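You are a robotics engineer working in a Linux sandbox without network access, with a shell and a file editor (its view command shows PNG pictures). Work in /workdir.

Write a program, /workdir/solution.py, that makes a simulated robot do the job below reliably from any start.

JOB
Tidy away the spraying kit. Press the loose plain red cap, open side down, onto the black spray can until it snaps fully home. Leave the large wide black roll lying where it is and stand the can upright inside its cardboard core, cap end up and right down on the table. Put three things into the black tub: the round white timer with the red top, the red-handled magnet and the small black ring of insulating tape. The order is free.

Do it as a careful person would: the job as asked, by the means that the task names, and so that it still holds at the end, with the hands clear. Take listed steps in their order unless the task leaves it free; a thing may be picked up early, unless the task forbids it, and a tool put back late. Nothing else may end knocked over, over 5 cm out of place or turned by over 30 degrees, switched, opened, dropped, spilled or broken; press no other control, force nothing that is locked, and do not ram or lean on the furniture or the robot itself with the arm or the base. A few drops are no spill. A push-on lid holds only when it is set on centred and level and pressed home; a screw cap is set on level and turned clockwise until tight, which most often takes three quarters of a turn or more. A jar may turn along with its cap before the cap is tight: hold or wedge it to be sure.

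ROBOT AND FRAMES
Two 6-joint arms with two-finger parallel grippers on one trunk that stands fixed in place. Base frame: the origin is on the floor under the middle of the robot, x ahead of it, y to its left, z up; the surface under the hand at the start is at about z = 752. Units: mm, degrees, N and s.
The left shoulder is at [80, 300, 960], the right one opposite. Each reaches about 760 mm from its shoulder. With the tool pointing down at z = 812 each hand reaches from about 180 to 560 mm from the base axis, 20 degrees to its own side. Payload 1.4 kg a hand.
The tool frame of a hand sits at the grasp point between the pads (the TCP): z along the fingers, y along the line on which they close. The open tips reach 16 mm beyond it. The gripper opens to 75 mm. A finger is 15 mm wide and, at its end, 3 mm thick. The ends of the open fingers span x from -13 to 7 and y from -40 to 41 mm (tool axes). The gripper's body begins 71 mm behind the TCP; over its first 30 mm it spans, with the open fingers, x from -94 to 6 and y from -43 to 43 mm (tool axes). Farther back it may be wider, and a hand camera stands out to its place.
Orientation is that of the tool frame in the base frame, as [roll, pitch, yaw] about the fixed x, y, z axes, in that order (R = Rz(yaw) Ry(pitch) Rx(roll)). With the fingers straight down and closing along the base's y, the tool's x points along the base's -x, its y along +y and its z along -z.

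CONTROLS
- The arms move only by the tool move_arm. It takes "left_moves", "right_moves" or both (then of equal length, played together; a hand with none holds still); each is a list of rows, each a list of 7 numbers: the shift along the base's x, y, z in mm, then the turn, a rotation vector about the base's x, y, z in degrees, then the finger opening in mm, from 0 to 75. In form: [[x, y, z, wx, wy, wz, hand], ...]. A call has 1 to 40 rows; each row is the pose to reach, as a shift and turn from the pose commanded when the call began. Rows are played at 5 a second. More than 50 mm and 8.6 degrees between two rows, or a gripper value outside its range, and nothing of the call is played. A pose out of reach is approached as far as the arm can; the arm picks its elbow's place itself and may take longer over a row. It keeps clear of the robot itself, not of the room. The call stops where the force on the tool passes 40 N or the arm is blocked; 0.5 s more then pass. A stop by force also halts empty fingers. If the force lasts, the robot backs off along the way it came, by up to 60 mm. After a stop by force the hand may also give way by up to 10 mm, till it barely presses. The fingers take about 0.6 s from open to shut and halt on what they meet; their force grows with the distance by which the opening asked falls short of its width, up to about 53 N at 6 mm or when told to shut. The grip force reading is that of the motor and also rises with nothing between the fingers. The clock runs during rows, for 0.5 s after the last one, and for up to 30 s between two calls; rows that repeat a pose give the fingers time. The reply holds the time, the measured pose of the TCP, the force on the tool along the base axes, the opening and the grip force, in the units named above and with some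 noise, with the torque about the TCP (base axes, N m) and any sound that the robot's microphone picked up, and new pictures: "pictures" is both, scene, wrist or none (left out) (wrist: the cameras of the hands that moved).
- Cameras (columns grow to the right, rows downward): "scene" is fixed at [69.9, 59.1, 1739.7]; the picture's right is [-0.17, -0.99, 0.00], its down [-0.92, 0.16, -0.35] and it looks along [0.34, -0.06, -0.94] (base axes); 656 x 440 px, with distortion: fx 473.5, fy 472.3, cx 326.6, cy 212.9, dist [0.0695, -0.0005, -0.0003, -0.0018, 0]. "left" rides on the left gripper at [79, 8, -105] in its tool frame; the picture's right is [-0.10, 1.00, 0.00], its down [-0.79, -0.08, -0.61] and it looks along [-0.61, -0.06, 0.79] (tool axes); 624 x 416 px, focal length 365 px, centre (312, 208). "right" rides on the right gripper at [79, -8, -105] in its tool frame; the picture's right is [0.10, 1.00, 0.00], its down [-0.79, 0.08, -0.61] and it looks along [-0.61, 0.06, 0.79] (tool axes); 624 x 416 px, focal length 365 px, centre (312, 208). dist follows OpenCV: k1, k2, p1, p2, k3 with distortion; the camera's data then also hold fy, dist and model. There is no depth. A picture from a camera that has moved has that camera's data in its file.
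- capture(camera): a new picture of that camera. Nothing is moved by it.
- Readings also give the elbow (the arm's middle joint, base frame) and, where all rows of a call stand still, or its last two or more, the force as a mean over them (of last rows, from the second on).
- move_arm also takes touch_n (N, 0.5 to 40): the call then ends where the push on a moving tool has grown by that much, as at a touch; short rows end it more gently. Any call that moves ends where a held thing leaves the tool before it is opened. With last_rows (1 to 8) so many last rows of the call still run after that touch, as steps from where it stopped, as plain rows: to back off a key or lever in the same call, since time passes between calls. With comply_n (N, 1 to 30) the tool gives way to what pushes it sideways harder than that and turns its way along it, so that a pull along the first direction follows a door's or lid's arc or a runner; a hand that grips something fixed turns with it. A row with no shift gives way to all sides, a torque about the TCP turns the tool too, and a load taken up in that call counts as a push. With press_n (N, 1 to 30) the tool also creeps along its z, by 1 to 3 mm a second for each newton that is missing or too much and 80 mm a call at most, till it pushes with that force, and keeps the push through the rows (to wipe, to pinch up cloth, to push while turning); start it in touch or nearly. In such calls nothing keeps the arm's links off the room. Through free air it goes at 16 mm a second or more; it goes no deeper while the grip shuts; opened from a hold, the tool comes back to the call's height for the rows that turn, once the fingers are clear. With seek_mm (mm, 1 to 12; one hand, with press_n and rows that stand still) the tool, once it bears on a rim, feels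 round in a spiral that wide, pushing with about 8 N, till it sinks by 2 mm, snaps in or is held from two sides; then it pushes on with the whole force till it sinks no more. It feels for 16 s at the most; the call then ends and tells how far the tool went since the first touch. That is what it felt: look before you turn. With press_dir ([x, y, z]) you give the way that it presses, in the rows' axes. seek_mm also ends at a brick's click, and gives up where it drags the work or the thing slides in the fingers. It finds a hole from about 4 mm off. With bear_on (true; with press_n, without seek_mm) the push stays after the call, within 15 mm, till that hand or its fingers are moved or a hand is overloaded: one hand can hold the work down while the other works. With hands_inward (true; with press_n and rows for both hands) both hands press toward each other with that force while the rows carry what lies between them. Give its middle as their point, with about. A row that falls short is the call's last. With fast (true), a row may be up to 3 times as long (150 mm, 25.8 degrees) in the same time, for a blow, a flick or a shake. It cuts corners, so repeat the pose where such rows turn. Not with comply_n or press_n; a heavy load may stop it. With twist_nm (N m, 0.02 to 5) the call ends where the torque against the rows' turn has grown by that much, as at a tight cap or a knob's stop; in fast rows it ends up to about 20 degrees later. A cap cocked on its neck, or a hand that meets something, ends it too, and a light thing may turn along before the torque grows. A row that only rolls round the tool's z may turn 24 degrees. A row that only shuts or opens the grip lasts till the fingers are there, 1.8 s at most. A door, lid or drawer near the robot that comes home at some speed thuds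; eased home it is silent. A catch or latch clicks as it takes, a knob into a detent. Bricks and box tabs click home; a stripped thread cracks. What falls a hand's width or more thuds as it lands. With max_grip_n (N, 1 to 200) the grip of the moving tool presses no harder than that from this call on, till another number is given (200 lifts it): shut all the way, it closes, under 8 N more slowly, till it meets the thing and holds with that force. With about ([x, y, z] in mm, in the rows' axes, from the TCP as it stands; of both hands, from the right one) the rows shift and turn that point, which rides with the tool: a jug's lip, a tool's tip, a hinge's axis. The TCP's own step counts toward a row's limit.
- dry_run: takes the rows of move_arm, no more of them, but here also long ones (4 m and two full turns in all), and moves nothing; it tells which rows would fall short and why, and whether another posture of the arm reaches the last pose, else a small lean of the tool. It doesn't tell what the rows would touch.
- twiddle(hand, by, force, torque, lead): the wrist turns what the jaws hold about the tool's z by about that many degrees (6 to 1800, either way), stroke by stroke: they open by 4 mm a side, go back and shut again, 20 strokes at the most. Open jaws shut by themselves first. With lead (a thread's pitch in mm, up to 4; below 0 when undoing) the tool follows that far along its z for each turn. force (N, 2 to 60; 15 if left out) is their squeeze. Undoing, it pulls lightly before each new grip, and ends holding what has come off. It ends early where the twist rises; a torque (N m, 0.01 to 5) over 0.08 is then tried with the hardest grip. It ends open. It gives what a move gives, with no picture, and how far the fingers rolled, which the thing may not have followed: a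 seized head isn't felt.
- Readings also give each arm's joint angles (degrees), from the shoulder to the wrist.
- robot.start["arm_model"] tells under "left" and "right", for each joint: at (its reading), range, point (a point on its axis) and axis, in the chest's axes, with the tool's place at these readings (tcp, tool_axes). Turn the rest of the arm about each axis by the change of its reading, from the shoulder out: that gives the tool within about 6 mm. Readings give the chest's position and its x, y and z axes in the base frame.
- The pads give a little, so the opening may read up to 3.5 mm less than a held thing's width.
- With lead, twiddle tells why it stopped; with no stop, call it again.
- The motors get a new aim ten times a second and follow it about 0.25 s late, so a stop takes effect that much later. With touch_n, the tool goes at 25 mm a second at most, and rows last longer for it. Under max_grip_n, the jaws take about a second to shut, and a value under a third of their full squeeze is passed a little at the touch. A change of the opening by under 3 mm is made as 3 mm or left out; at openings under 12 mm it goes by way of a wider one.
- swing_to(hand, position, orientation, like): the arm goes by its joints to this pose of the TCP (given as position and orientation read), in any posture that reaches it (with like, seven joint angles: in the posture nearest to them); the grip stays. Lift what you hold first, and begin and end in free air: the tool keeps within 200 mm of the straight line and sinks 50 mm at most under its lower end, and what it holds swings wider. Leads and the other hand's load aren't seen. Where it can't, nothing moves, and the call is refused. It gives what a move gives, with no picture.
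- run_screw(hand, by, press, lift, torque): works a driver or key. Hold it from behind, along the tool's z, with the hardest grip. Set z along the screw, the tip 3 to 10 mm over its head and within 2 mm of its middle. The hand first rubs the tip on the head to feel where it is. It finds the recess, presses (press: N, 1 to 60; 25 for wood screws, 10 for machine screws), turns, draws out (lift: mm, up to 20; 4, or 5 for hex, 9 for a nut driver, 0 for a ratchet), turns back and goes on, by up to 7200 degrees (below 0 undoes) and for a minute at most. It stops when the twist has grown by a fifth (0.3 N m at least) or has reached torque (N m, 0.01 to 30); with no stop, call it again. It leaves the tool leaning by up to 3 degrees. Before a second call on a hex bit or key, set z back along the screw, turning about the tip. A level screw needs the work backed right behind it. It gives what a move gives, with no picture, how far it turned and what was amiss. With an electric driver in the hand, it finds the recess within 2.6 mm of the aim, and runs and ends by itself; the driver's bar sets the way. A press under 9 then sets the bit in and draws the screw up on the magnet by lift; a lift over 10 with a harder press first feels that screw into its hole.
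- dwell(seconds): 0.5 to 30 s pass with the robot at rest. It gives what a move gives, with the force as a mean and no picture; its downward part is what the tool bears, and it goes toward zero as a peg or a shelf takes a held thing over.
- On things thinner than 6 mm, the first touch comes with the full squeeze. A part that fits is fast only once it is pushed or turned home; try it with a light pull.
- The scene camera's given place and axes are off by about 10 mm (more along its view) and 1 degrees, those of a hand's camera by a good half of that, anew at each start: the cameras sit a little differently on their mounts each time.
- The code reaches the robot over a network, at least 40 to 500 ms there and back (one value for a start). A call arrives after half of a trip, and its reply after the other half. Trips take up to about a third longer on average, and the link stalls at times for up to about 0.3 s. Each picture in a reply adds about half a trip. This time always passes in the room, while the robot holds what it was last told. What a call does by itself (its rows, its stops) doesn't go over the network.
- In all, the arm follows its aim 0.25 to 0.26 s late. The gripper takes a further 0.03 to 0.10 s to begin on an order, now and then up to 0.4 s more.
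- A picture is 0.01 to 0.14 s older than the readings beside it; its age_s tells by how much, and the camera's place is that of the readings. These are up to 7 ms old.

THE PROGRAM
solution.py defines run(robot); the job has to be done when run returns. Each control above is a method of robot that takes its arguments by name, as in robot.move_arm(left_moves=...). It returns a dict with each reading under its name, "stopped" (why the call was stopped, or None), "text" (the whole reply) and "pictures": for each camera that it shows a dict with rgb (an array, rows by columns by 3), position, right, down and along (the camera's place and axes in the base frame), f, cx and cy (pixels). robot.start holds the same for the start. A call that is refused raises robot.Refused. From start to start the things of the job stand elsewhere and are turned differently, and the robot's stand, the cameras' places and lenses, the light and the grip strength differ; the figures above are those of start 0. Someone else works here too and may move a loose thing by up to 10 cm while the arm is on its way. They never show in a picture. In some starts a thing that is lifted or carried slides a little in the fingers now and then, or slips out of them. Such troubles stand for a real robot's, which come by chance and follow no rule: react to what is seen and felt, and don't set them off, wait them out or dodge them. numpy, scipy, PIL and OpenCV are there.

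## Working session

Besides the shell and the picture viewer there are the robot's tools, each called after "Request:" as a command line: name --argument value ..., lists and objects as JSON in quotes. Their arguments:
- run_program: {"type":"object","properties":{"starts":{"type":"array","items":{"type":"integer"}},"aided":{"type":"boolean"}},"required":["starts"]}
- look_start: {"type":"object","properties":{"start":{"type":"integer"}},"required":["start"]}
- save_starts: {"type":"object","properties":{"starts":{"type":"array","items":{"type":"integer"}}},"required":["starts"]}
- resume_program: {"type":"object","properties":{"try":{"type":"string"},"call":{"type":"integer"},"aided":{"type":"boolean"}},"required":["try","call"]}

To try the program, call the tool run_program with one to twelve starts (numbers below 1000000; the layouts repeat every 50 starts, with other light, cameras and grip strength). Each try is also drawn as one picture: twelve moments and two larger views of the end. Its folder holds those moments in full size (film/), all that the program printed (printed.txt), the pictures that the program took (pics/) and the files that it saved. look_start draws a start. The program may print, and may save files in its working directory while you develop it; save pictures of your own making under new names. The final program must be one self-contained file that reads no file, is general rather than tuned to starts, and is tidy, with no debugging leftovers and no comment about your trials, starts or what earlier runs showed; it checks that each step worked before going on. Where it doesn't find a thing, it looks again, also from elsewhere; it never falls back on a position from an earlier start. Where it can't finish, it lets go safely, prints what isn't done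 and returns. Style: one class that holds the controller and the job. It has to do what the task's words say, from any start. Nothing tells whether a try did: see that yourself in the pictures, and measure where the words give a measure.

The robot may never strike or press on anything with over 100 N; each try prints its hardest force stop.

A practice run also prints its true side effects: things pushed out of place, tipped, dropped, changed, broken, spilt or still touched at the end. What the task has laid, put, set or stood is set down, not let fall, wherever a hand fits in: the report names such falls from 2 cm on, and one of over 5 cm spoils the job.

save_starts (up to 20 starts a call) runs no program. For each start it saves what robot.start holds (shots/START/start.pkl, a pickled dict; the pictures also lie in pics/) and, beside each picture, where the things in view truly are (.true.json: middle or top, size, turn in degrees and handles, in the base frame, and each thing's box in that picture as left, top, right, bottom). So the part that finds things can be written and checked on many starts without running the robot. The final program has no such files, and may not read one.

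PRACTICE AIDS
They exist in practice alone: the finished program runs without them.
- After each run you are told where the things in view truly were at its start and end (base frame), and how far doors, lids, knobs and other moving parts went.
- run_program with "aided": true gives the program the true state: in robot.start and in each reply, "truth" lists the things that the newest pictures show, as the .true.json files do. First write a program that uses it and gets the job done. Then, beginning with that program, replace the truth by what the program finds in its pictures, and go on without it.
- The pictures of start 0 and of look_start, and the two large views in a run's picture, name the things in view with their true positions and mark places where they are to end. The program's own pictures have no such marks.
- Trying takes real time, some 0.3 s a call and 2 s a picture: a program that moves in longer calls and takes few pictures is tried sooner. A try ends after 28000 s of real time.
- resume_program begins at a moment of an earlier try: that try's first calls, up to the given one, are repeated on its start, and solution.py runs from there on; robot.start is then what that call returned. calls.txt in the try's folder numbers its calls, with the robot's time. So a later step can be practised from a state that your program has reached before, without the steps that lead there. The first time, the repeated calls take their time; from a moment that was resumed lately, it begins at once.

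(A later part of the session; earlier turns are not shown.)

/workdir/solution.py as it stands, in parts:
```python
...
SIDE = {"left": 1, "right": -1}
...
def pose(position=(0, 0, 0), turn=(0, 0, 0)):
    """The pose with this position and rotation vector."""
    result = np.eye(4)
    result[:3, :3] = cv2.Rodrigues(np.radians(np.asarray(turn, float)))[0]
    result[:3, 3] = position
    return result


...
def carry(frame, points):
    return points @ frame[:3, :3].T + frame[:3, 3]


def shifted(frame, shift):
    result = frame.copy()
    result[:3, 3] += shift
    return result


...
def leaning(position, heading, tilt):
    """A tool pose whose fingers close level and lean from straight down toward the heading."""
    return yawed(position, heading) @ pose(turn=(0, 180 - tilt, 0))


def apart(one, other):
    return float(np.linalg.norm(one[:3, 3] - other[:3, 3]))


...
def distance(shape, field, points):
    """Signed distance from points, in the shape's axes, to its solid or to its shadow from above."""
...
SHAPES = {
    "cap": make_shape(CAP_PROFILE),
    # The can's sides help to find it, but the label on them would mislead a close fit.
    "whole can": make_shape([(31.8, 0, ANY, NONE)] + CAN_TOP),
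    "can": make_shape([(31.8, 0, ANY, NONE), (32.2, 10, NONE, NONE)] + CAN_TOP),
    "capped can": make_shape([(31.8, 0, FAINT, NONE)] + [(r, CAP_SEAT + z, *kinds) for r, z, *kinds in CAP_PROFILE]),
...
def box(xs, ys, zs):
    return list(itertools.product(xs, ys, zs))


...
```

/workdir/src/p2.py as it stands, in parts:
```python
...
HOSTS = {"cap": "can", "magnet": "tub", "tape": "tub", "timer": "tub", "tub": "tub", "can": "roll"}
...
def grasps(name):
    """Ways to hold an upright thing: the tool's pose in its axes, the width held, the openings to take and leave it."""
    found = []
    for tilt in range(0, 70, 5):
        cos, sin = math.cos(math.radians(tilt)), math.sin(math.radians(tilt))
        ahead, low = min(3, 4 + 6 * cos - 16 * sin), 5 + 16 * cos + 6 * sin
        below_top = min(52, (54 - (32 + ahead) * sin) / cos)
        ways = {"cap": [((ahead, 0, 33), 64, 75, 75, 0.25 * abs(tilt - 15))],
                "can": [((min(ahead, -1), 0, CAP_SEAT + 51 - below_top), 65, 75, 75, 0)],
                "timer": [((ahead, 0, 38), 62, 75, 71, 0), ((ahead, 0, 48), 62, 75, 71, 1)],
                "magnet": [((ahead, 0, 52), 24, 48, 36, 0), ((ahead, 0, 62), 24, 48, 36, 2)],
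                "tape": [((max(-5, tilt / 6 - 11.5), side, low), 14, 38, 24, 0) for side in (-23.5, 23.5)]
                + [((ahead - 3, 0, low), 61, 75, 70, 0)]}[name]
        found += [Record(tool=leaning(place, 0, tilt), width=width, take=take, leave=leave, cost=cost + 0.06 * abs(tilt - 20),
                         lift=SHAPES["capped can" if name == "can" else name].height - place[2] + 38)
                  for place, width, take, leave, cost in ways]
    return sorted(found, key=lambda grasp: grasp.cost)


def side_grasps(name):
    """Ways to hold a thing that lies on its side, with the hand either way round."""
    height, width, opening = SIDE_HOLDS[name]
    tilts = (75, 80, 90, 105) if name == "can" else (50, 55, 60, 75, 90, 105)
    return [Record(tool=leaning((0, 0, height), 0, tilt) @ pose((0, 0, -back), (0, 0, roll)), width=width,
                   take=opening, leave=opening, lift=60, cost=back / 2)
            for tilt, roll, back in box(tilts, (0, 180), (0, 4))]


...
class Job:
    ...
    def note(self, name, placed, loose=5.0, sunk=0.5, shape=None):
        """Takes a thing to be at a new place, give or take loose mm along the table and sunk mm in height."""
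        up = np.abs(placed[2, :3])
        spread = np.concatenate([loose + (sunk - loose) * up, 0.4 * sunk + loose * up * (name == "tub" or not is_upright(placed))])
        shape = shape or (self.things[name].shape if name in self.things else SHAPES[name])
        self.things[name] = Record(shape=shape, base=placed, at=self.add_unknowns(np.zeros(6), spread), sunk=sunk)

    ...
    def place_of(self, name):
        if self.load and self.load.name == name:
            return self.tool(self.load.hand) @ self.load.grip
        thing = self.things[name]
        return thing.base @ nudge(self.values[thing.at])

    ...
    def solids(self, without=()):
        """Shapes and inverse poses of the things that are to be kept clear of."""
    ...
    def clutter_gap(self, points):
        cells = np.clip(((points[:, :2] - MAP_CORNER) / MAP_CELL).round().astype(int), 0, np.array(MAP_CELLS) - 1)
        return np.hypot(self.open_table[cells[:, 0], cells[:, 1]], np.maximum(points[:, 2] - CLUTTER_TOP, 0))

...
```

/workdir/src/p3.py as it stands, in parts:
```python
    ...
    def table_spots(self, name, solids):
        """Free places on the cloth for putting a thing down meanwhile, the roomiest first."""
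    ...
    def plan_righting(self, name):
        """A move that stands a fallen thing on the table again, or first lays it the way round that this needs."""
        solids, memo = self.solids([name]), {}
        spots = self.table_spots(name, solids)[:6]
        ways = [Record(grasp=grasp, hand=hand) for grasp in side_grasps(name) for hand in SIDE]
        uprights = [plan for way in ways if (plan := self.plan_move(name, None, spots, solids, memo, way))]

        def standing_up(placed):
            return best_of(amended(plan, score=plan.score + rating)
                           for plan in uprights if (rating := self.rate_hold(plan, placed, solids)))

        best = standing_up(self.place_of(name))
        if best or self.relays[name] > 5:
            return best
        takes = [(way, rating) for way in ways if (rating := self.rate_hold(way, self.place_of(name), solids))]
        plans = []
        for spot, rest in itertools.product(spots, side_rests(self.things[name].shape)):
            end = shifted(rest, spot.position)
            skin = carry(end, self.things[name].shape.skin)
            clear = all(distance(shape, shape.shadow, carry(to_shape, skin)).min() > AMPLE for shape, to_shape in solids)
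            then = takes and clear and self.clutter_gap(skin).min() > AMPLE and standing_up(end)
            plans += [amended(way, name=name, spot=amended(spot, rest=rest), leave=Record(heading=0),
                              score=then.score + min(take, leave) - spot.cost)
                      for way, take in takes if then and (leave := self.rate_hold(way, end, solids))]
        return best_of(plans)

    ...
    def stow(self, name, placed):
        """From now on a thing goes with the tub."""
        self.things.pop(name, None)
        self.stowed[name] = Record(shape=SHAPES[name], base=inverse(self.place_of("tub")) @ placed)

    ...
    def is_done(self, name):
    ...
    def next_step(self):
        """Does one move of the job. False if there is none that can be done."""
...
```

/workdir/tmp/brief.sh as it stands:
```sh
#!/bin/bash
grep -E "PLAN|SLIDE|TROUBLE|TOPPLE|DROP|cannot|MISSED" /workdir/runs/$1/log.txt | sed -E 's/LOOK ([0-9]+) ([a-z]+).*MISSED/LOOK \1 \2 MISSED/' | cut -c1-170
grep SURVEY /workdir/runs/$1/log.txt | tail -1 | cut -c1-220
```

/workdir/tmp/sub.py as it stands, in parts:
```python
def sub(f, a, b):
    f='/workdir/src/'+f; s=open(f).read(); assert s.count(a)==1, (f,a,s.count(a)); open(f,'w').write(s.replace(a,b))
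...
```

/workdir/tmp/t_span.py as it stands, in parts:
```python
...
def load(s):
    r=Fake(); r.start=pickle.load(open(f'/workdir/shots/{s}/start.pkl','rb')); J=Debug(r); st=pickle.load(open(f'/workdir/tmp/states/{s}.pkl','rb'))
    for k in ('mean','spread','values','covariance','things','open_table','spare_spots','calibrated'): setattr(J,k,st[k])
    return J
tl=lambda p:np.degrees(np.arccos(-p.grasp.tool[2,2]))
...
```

View /workdir/runs/021_start7/film.png

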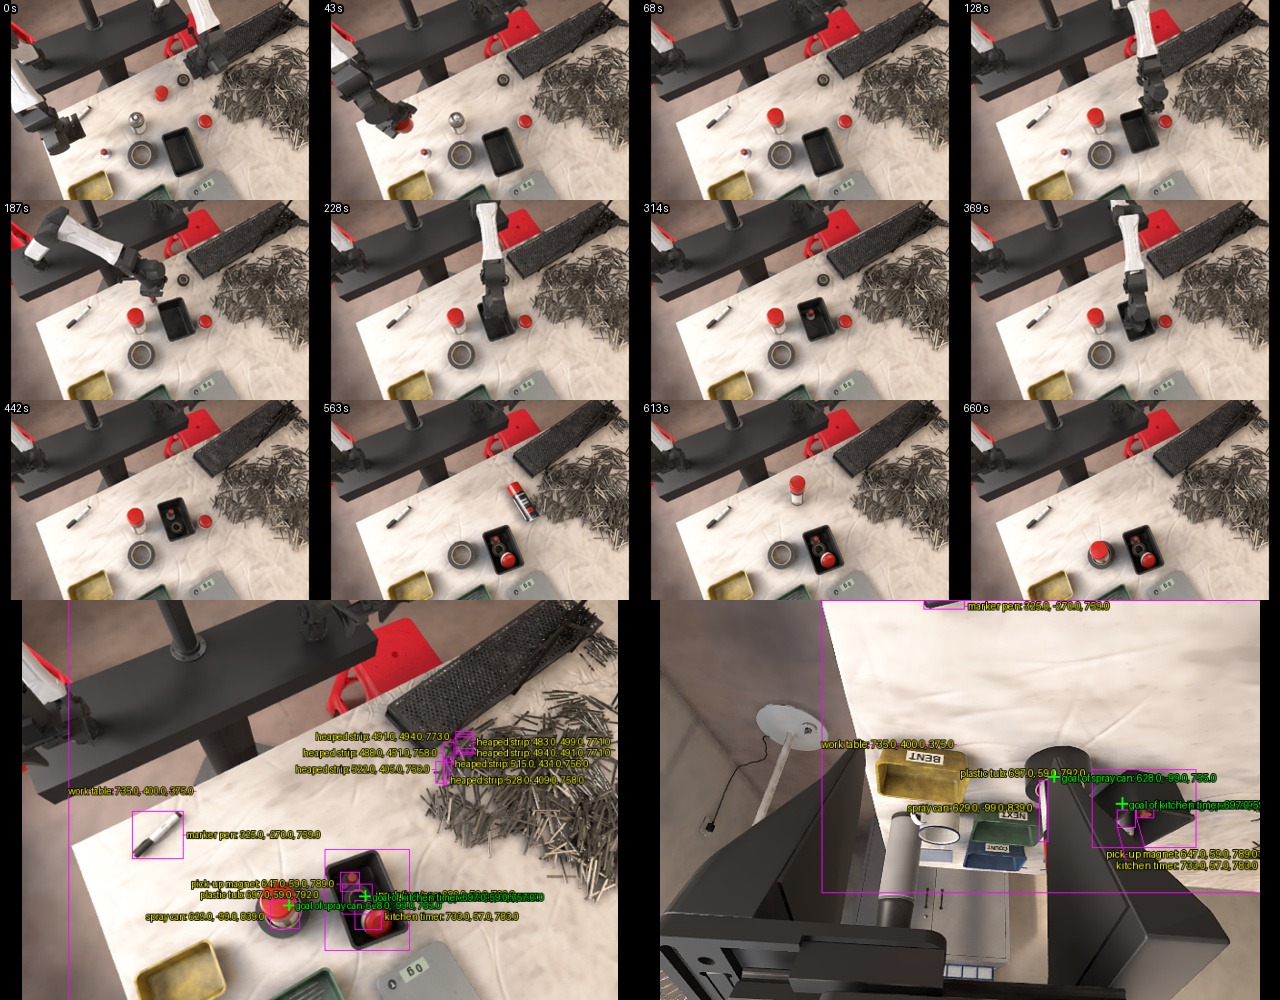

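```bash
cd /workdir && cat tmp/t_flow.py tmp/t_right.py tmp/t_span.py tmp/sub.py; for s in 10 38; do echo == $s; tmp/brief.sh 021_start$s; done
```

```text
"""Kinematic dry flow of the whole job on cached layouts."""
import sys; sys.path.insert(0,'/workdir/tmp')
from top import *
def flow(s):
    r=Fake(); r.start=pickle.load(open(f'/workdir/shots/{s}/start.pkl','rb')); J=Debug(r); st=pickle.load(open(f'/workdir/tmp/states/{s}.pkl','rb'))
    for k in ('mean','spread','values','covariance','things','open_table','spare_spots','calibrated'): setattr(J,k,st[k])
    out=[]; t0=time.time(); lanes=[]; tl=lambda p:np.degrees(np.arccos(-p.grasp.tool[2,2])); im=None
    def carry_out(p):
        out.append('%s%s %s%.0f %.0f'%(p.name[:3],'' if p.spot.host else '~',p.hand[0],tl(p),p.score)+(' [%s g%.0f/%.0f sw%.0f D%.0f]'%(p.spot.offset[:2].round().astype(int),p.take.gap,p.leave.gap,p.leave.heading-bearing(p.hand,p.spot.position),math.dist(p.spot.position[:2],arm_foot(p.hand)[:2])) if p.spot.host=='tub' and p.score<3 else '')); J.relays[p.name]+=p.spot.host is None
        J.note(p.name,pose(p.spot.position))
        if p.spot.host=='tub': J.stow(p.name,J.place_of(p.name))
        if p.spot.host=='can': del J.things['cap']; J.capped=J.snapped=True; J.note('can',J.place_of('can'),shape=SHAPES['capped can'])
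    def slide(p):
        J.relays['tub']+=1
        if J.tub_home is None: J.tub_home=J.place_of('tub')
        ease=min(joint_room(J.posture(p.hand,f@p.grasp.tool)) for f in (p.end,J.place_of('tub')))
        out.append('SLIDE %s%.0f%s %.0fmm e%.0f %.0f'%(p.hand[0],tl(p),'c'*int(p.grasp.cost>0.06*tl(p)+1),apart(p.end,J.place_of('tub')),ease,p.score)); lanes.append(top(J,[(p.lane.reshape(-1,4)[:,:3],(0,180,180))]))
        J.note('tub',p.end)
    J.carry_out=carry_out; J.slide=slide
    for _ in range(14):
        if not J.next_step(): break
    print(s,', '.join(out),'LEFT' ,[n for n in HOSTS if not J.is_done(n) and n in J.things],'%.0fs'%(time.time()-t0),flush=True)
    if lanes: cv2.imwrite(f'lane{s}.png',lanes[0])
for s in eval(sys.argv[1]): flow(s)
import sys; sys.path.insert(0,'/workdir/tmp')
from t_span import *
rng=np.random.default_rng(int(sys.argv[2]))
for s in eval(sys.argv[1]):
    out=[]; t0=time.time()
    for name in SIDE_HOLDS:
        J=load(s)
        if name=='can': del J.things['cap']; J.capped=J.snapped=True; J.note('can',J.place_of('can'),shape=SHAPES['capped can'])
        shape=J.things[name].shape; solids=J.solids([name])
        for _ in range(200):
            p=J.spare_spots[rng.integers(len(J.spare_spots))]; placed=shifted(side_rests(shape)[rng.integers(24)],p); skin=carry(placed,shape.skin)
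            if all(distance(sh,sh.shadow,carry(t,skin)).min()>8 for sh,t in solids) and J.clutter_gap(skin).min()>0: break
        J.note(name,placed); plan=J.plan_righting(name); o='%s D%.0f '%(name[:3],span_to(placed))
        if plan and not is_upright(plan.spot.rest):
            o+='turn%.0f,'%plan.score; J.note(name,shifted(plan.spot.rest,plan.spot.position)); plan=J.plan_righting(name)
        out.append(o+('NONE' if not plan else 'up%.0f t%.0f%s'%(plan.score,tl(plan),'f'*int(plan.grasp.tool[1,1]<0))))
    print(s,' | '.join(out),'%.0fs'%(time.time()-t0),flush=True)
import sys; sys.path.insert(0,'/workdir/tmp')
from top import *
def load(s):
    r=Fake(); r.start=pickle.load(open(f'/workdir/shots/{s}/start.pkl','rb')); J=Debug(r); st=pickle.load(open(f'/workdir/tmp/states/{s}.pkl','rb'))
    for k in ('mean','spread','values','covariance','things','open_table','spare_spots','calibrated'): setattr(J,k,st[k])
    return J
tl=lambda p:np.degrees(np.arccos(-p.grasp.tool[2,2]))
if __name__=='__main__':
  for s in eval(sys.argv[1]):
    J=load(s); span=min(math.dist(J.place_of("tub")[:2, 3], arm_foot(hand)[:2]) for hand in SIDE); out=[]
    if span<650:
        for end in (-1,1):
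            J.stowed["magnet"] = Record(shape=SHAPES["magnet"], base=pose((42 * end, 0, TUB_FLOOR)))
            ring = J.plan_move("tape", None, J.goal_spots("tape"), J.solids(LOOSE), {}); del J.stowed['magnet']
            out.append('%s%.0f g%.0f %.1f'%(ring.hand[0],tl(ring),ring.leave.gap,ring.score) if ring else 'none')
        m=J.plan('magnet'); f=J.plan_fetch() if span>540 else None
        out.append('mag %.1f'%m.score if m else 'mag none'); out.append('fetch %.0fmm %.1f %s'%(apart(f.end,J.place_of('tub')),f.score,f.blockers) if f else '-')
    print(s,'span %.0f'%span,out,flush=True)
def sub(f, a, b):
    f='/workdir/src/'+f; s=open(f).read(); assert s.count(a)==1, (f,a,s.count(a)); open(f,'w').write(s.replace(a,b))
def between(f, a, b, new):
    f='/workdir/src/'+f; s=open(f).read(); i=s.index(a); j=s.index(b,i+1); open(f,'w').write(s[:i]+new+s[j:])
== 10
 24.4 PLAN cap left tilt 30 at [ 1.2  0.  33. ] w 64 from [485. 104. 750.] hd -25 gap 17 -> can [  0.   0. 147.] hd -54 gap 13 rest [0. 0. 0.] score 9.1
128.1 TOPPLE magnet [[ -0.9  -0.5   0.2]
129.6 TROUBLE toppled
142.0 PLAN tape left tilt 35 at [-5.  23.5 21.5] w 14 from [371. 197. 750.] hd -18 gap 5 -> tub [16.  0.  3.] hd -28 gap 7 rest [0. 0. 0.] score 4.1
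227.2 TROUBLE the timer has slid in the fingers
236.5 PLAN timer left tilt 45 at [-3.1  0.  48. ] w 62 from [695. 199. 750.] hd -33 gap 17 -> tub [18.  0. 23.] hd -16 gap 14 rest [0. 0. 0.] score 8.0
306.6 PLAN can right tilt 60 at [ -6.9   0.  146. ] w 65 from [ 361. -115.  750.] hd 32 gap 53 -> roll [0. 0. 0.] hd 11 gap 83 rest [0. 0. 0.] score 11.4
356.5 SURVEY {'tub': [595, 29, 750], 'roll': [735, -166, 751], 'can': [738, -164, 751], 'magnet': [603, 184, 771]} real 691 cpu 77 s, call 203
== 38
 50.7 TOPPLE cap [[  0.5  -0.9   0.2]
 51.9 TROUBLE toppled
 79.8 LOOK 9 left MISSED magnet
 79.8 TROUBLE the magnet is no longer where it was
 88.5 LOOK 10 scene MISSED magnet
 88.5 PLAN magnet left tilt 25 at [ 2.7  0.  52. ] w 24 from [521. 131. 750.] hd -20 gap 16 -> tub [40. -8.  3.] hd 19 gap 12 rest [0. 0. 0.] score 11.0
160.0 PLAN tape left tilt 20 at [ -5.  -23.5  22.1] w 14 from [236. 523. 750.] hd 112 gap 17 -> tub [-24.   0.   3.] hd 38 gap 7 rest [0. 0. 0.] score 6.2
250.8 TOPPLE timer [[  0.5  -0.9   0.2]
252.2 TROUBLE toppled
263.6 SURVEY {'tub': [481, 483, 750], 'roll': [561, 321, 750], 'can': [308, 179, 750], 'cap': [203, 416, 782], 'timer': [217, 391, 750]} real 448 cpu 60 s, call 123
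```

```bash
cd /workdir && python - <<'E'
import sys; sys.path.insert(0,'tmp')
from sub import *
sub('p2.py','''    tilts = (75, 80, 90, 105) if name == "can" else (50, 55, 60, 75, 90, 105)
    return [Record(tool=leaning((0, 0, height), 0, tilt) @ pose((0, 0, -back), (0, 0, roll)), width=width,
                   take=opening, leave=opening, lift=60, cost=back / 2)
            for tilt, roll, back in box(tilts, (0, 180), (0, 4))]
''','''    found = []
    for tilt, roll, back in box((50, 55, 60, 75, 80, 90, 105), (0, 180), (0, 4)):
        by_its_end = name == "can" and tilt < 75  # Or the cap would meet the palm.
        tool = leaning((0, 0, height + 41 * by_its_end), 0, tilt) @ pose((0, 0, -back), (0, 0, roll))
        found.append(Record(tool=tool, width=width, take=opening, leave=opening, lift=60, cost=back / 2 + 8 * by_its_end))
    return found
''')
sub('p3.py','spots = self.table_spots(name, solids)[:6]','spots = self.table_spots(name, solids)[:10]')
E
./build.sh src/dbg.py; cat tmp/top.py | head -30; ls tmp/states | wc -l
cat > tmp/t_move.py <<'E'
"""Kinematic dry flow with things moved at random when the hand is on its way."""
import sys; sys.path.insert(0,'/workdir/tmp')
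from t_span import *
def flow(s,seed):
    J=load(s); rng=np.random.default_rng(1000*seed+s); out=[]; t0=time.time(); left=[2]; J.calibrated=set(SIDE)
    def disturb(name):
        if not left[0] or rng.random()>0.4: return False
        shape=J.things[name].shape; solids=J.solids([name])
        for _ in range(100):
            a=rng.random()*math.tau; d=rng.uniform(45,100); placed=shifted(J.place_of(name),(d*math.cos(a),d*math.sin(a),0)); skin=carry(placed,shape.skin)
            if all(distance(sh,sh.shadow,carry(t,skin)).min()>10 for sh,t in solids) and J.clutter_gap(skin).min()>5:
                J.note(name,placed); left[0]-=1; out.append('MOVE %s %s'%(name[:3],placed[:2,3].round().astype(int))); return True
        return False
    def carry_out(p):
        if disturb(p.name): return
        out.append('%s%s %s%.0f %.0f'%(p.name[:3],'' if p.spot.host else '~',p.hand[0],tl(p),p.score)); J.relays[p.name]+=p.spot.host is None
        J.note(p.name,pose(p.spot.position))
        if p.spot.host=='tub': J.stow(p.name,J.place_of(p.name))
        if p.spot.host=='can': del J.things['cap']; J.capped=J.snapped=True; J.note('can',J.place_of('can'),shape=SHAPES['capped can'])
    def slide(p):
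        J.relays['tub']+=1
        if J.tub_home is None: J.tub_home=J.place_of('tub')
        out.append('SLIDE %s %.0fmm %.0f'%(p.hand[0],apart(p.end,J.place_of('tub')),p.score)); J.note('tub',p.end)
    J.carry_out=carry_out; J.slide=slide
    for _ in range(20):
        if not J.next_step(): break
    rest=[n for n in HOSTS if not J.is_done(n) and n in J.things]
    print(s,seed,', '.join(out),'LEFT %s'%rest if rest else 'ok','%.0fs'%(time.time()-t0),flush=True)
    if rest:
        del J.carry_out, J.slide
        pickle.dump({k:v for k,v in vars(J).items() if k not in ('robot','log','t0','newest','finger_shots')},open(f'/workdir/tmp/left_{s}_{seed}.pkl','wb'))
for seed in eval(sys.argv[2]):
    for s in eval(sys.argv[1]): flow(s,seed)
E
export OPENBLAS_NUM_THREADS=1; cp solution.py tmp/sol_move.py; (nohup python tmp/t_move.py "range(40)" "[1,2,3]" > tmp/move_a.txt 2>&1 &) ; sleep 100; cat tmp/move_a.txt
```

```text
import sys; sys.path.insert(0,'/workdir/tmp')
from t_plan import *
from mont import mont
def state(s):
    r=Fake(); r.start=pickle.load(open(f'/workdir/shots/{s}/start.pkl','rb')); J=Debug(r); vars(J).update(pickle.load(open(f'/workdir/tmp/states/{s}.pkl','rb'))); return J
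COL={'tub':(0,0,0),'roll':(90,90,90),'cap':(0,0,255),'timer':(0,140,255),'tape':(200,0,0),'can':(0,150,0),'magnet':(255,0,255)}
def px(p): return np.round(np.stack([(520-np.asarray(p)[...,1])*0.35,(950-np.asarray(p)[...,0])*0.35],-1)).astype(np.int32)
def top(J,extra=()):
    u,v=np.meshgrid(np.arange(364),np.arange(322)); P=np.stack([950-v/0.35,520-u/0.35,0*u],-1).reshape(-1,3)
    g=J.clutter_gap(P).reshape(322,364); im=np.where(g[...,None]<3,np.uint8([190,170,150]),np.uint8([255,255,255])).astype(np.uint8).copy()
    for p in J.spare_spots: im[tuple(px(p)[::-1].clip(0,321))]=(0,200,0)
    for h in SIDE:
        for r in (8,610): cv2.circle(im,tuple(px(arm_foot(h)).tolist()),int(r*0.35),(200,200,0),1)
    for n,t in J.things.items():
        pts=carry(J.place_of(n),ring_points(t.shape,t.shape.radius,0)); cv2.polylines(im,[cv2.convexHull(px(pts))],True,COL[n],2)
    for pts,c in extra:
        for p in px(pts): cv2.circle(im,tuple(p.tolist()),0,c,1)
    return im
if __name__=='__main__':
    S=eval(sys.argv[1]); mont([top(state(s)) for s in S],'/workdir/tmp/m.png',4,1,[str(s) for s in S])
40
0 1 cap r15 13, mag r25 9, tap r35 6, MOVE tim [602 128], MOVE tim [603 183], tim l45 9, can r30 14 ok 20s
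1 1 cap r30 9, MOVE tim [678 169], MOVE tim [722 200], mag~ r20 -63, mag l65 -59, can r60 13 LEFT ['tape', 'timer'] 71s
```

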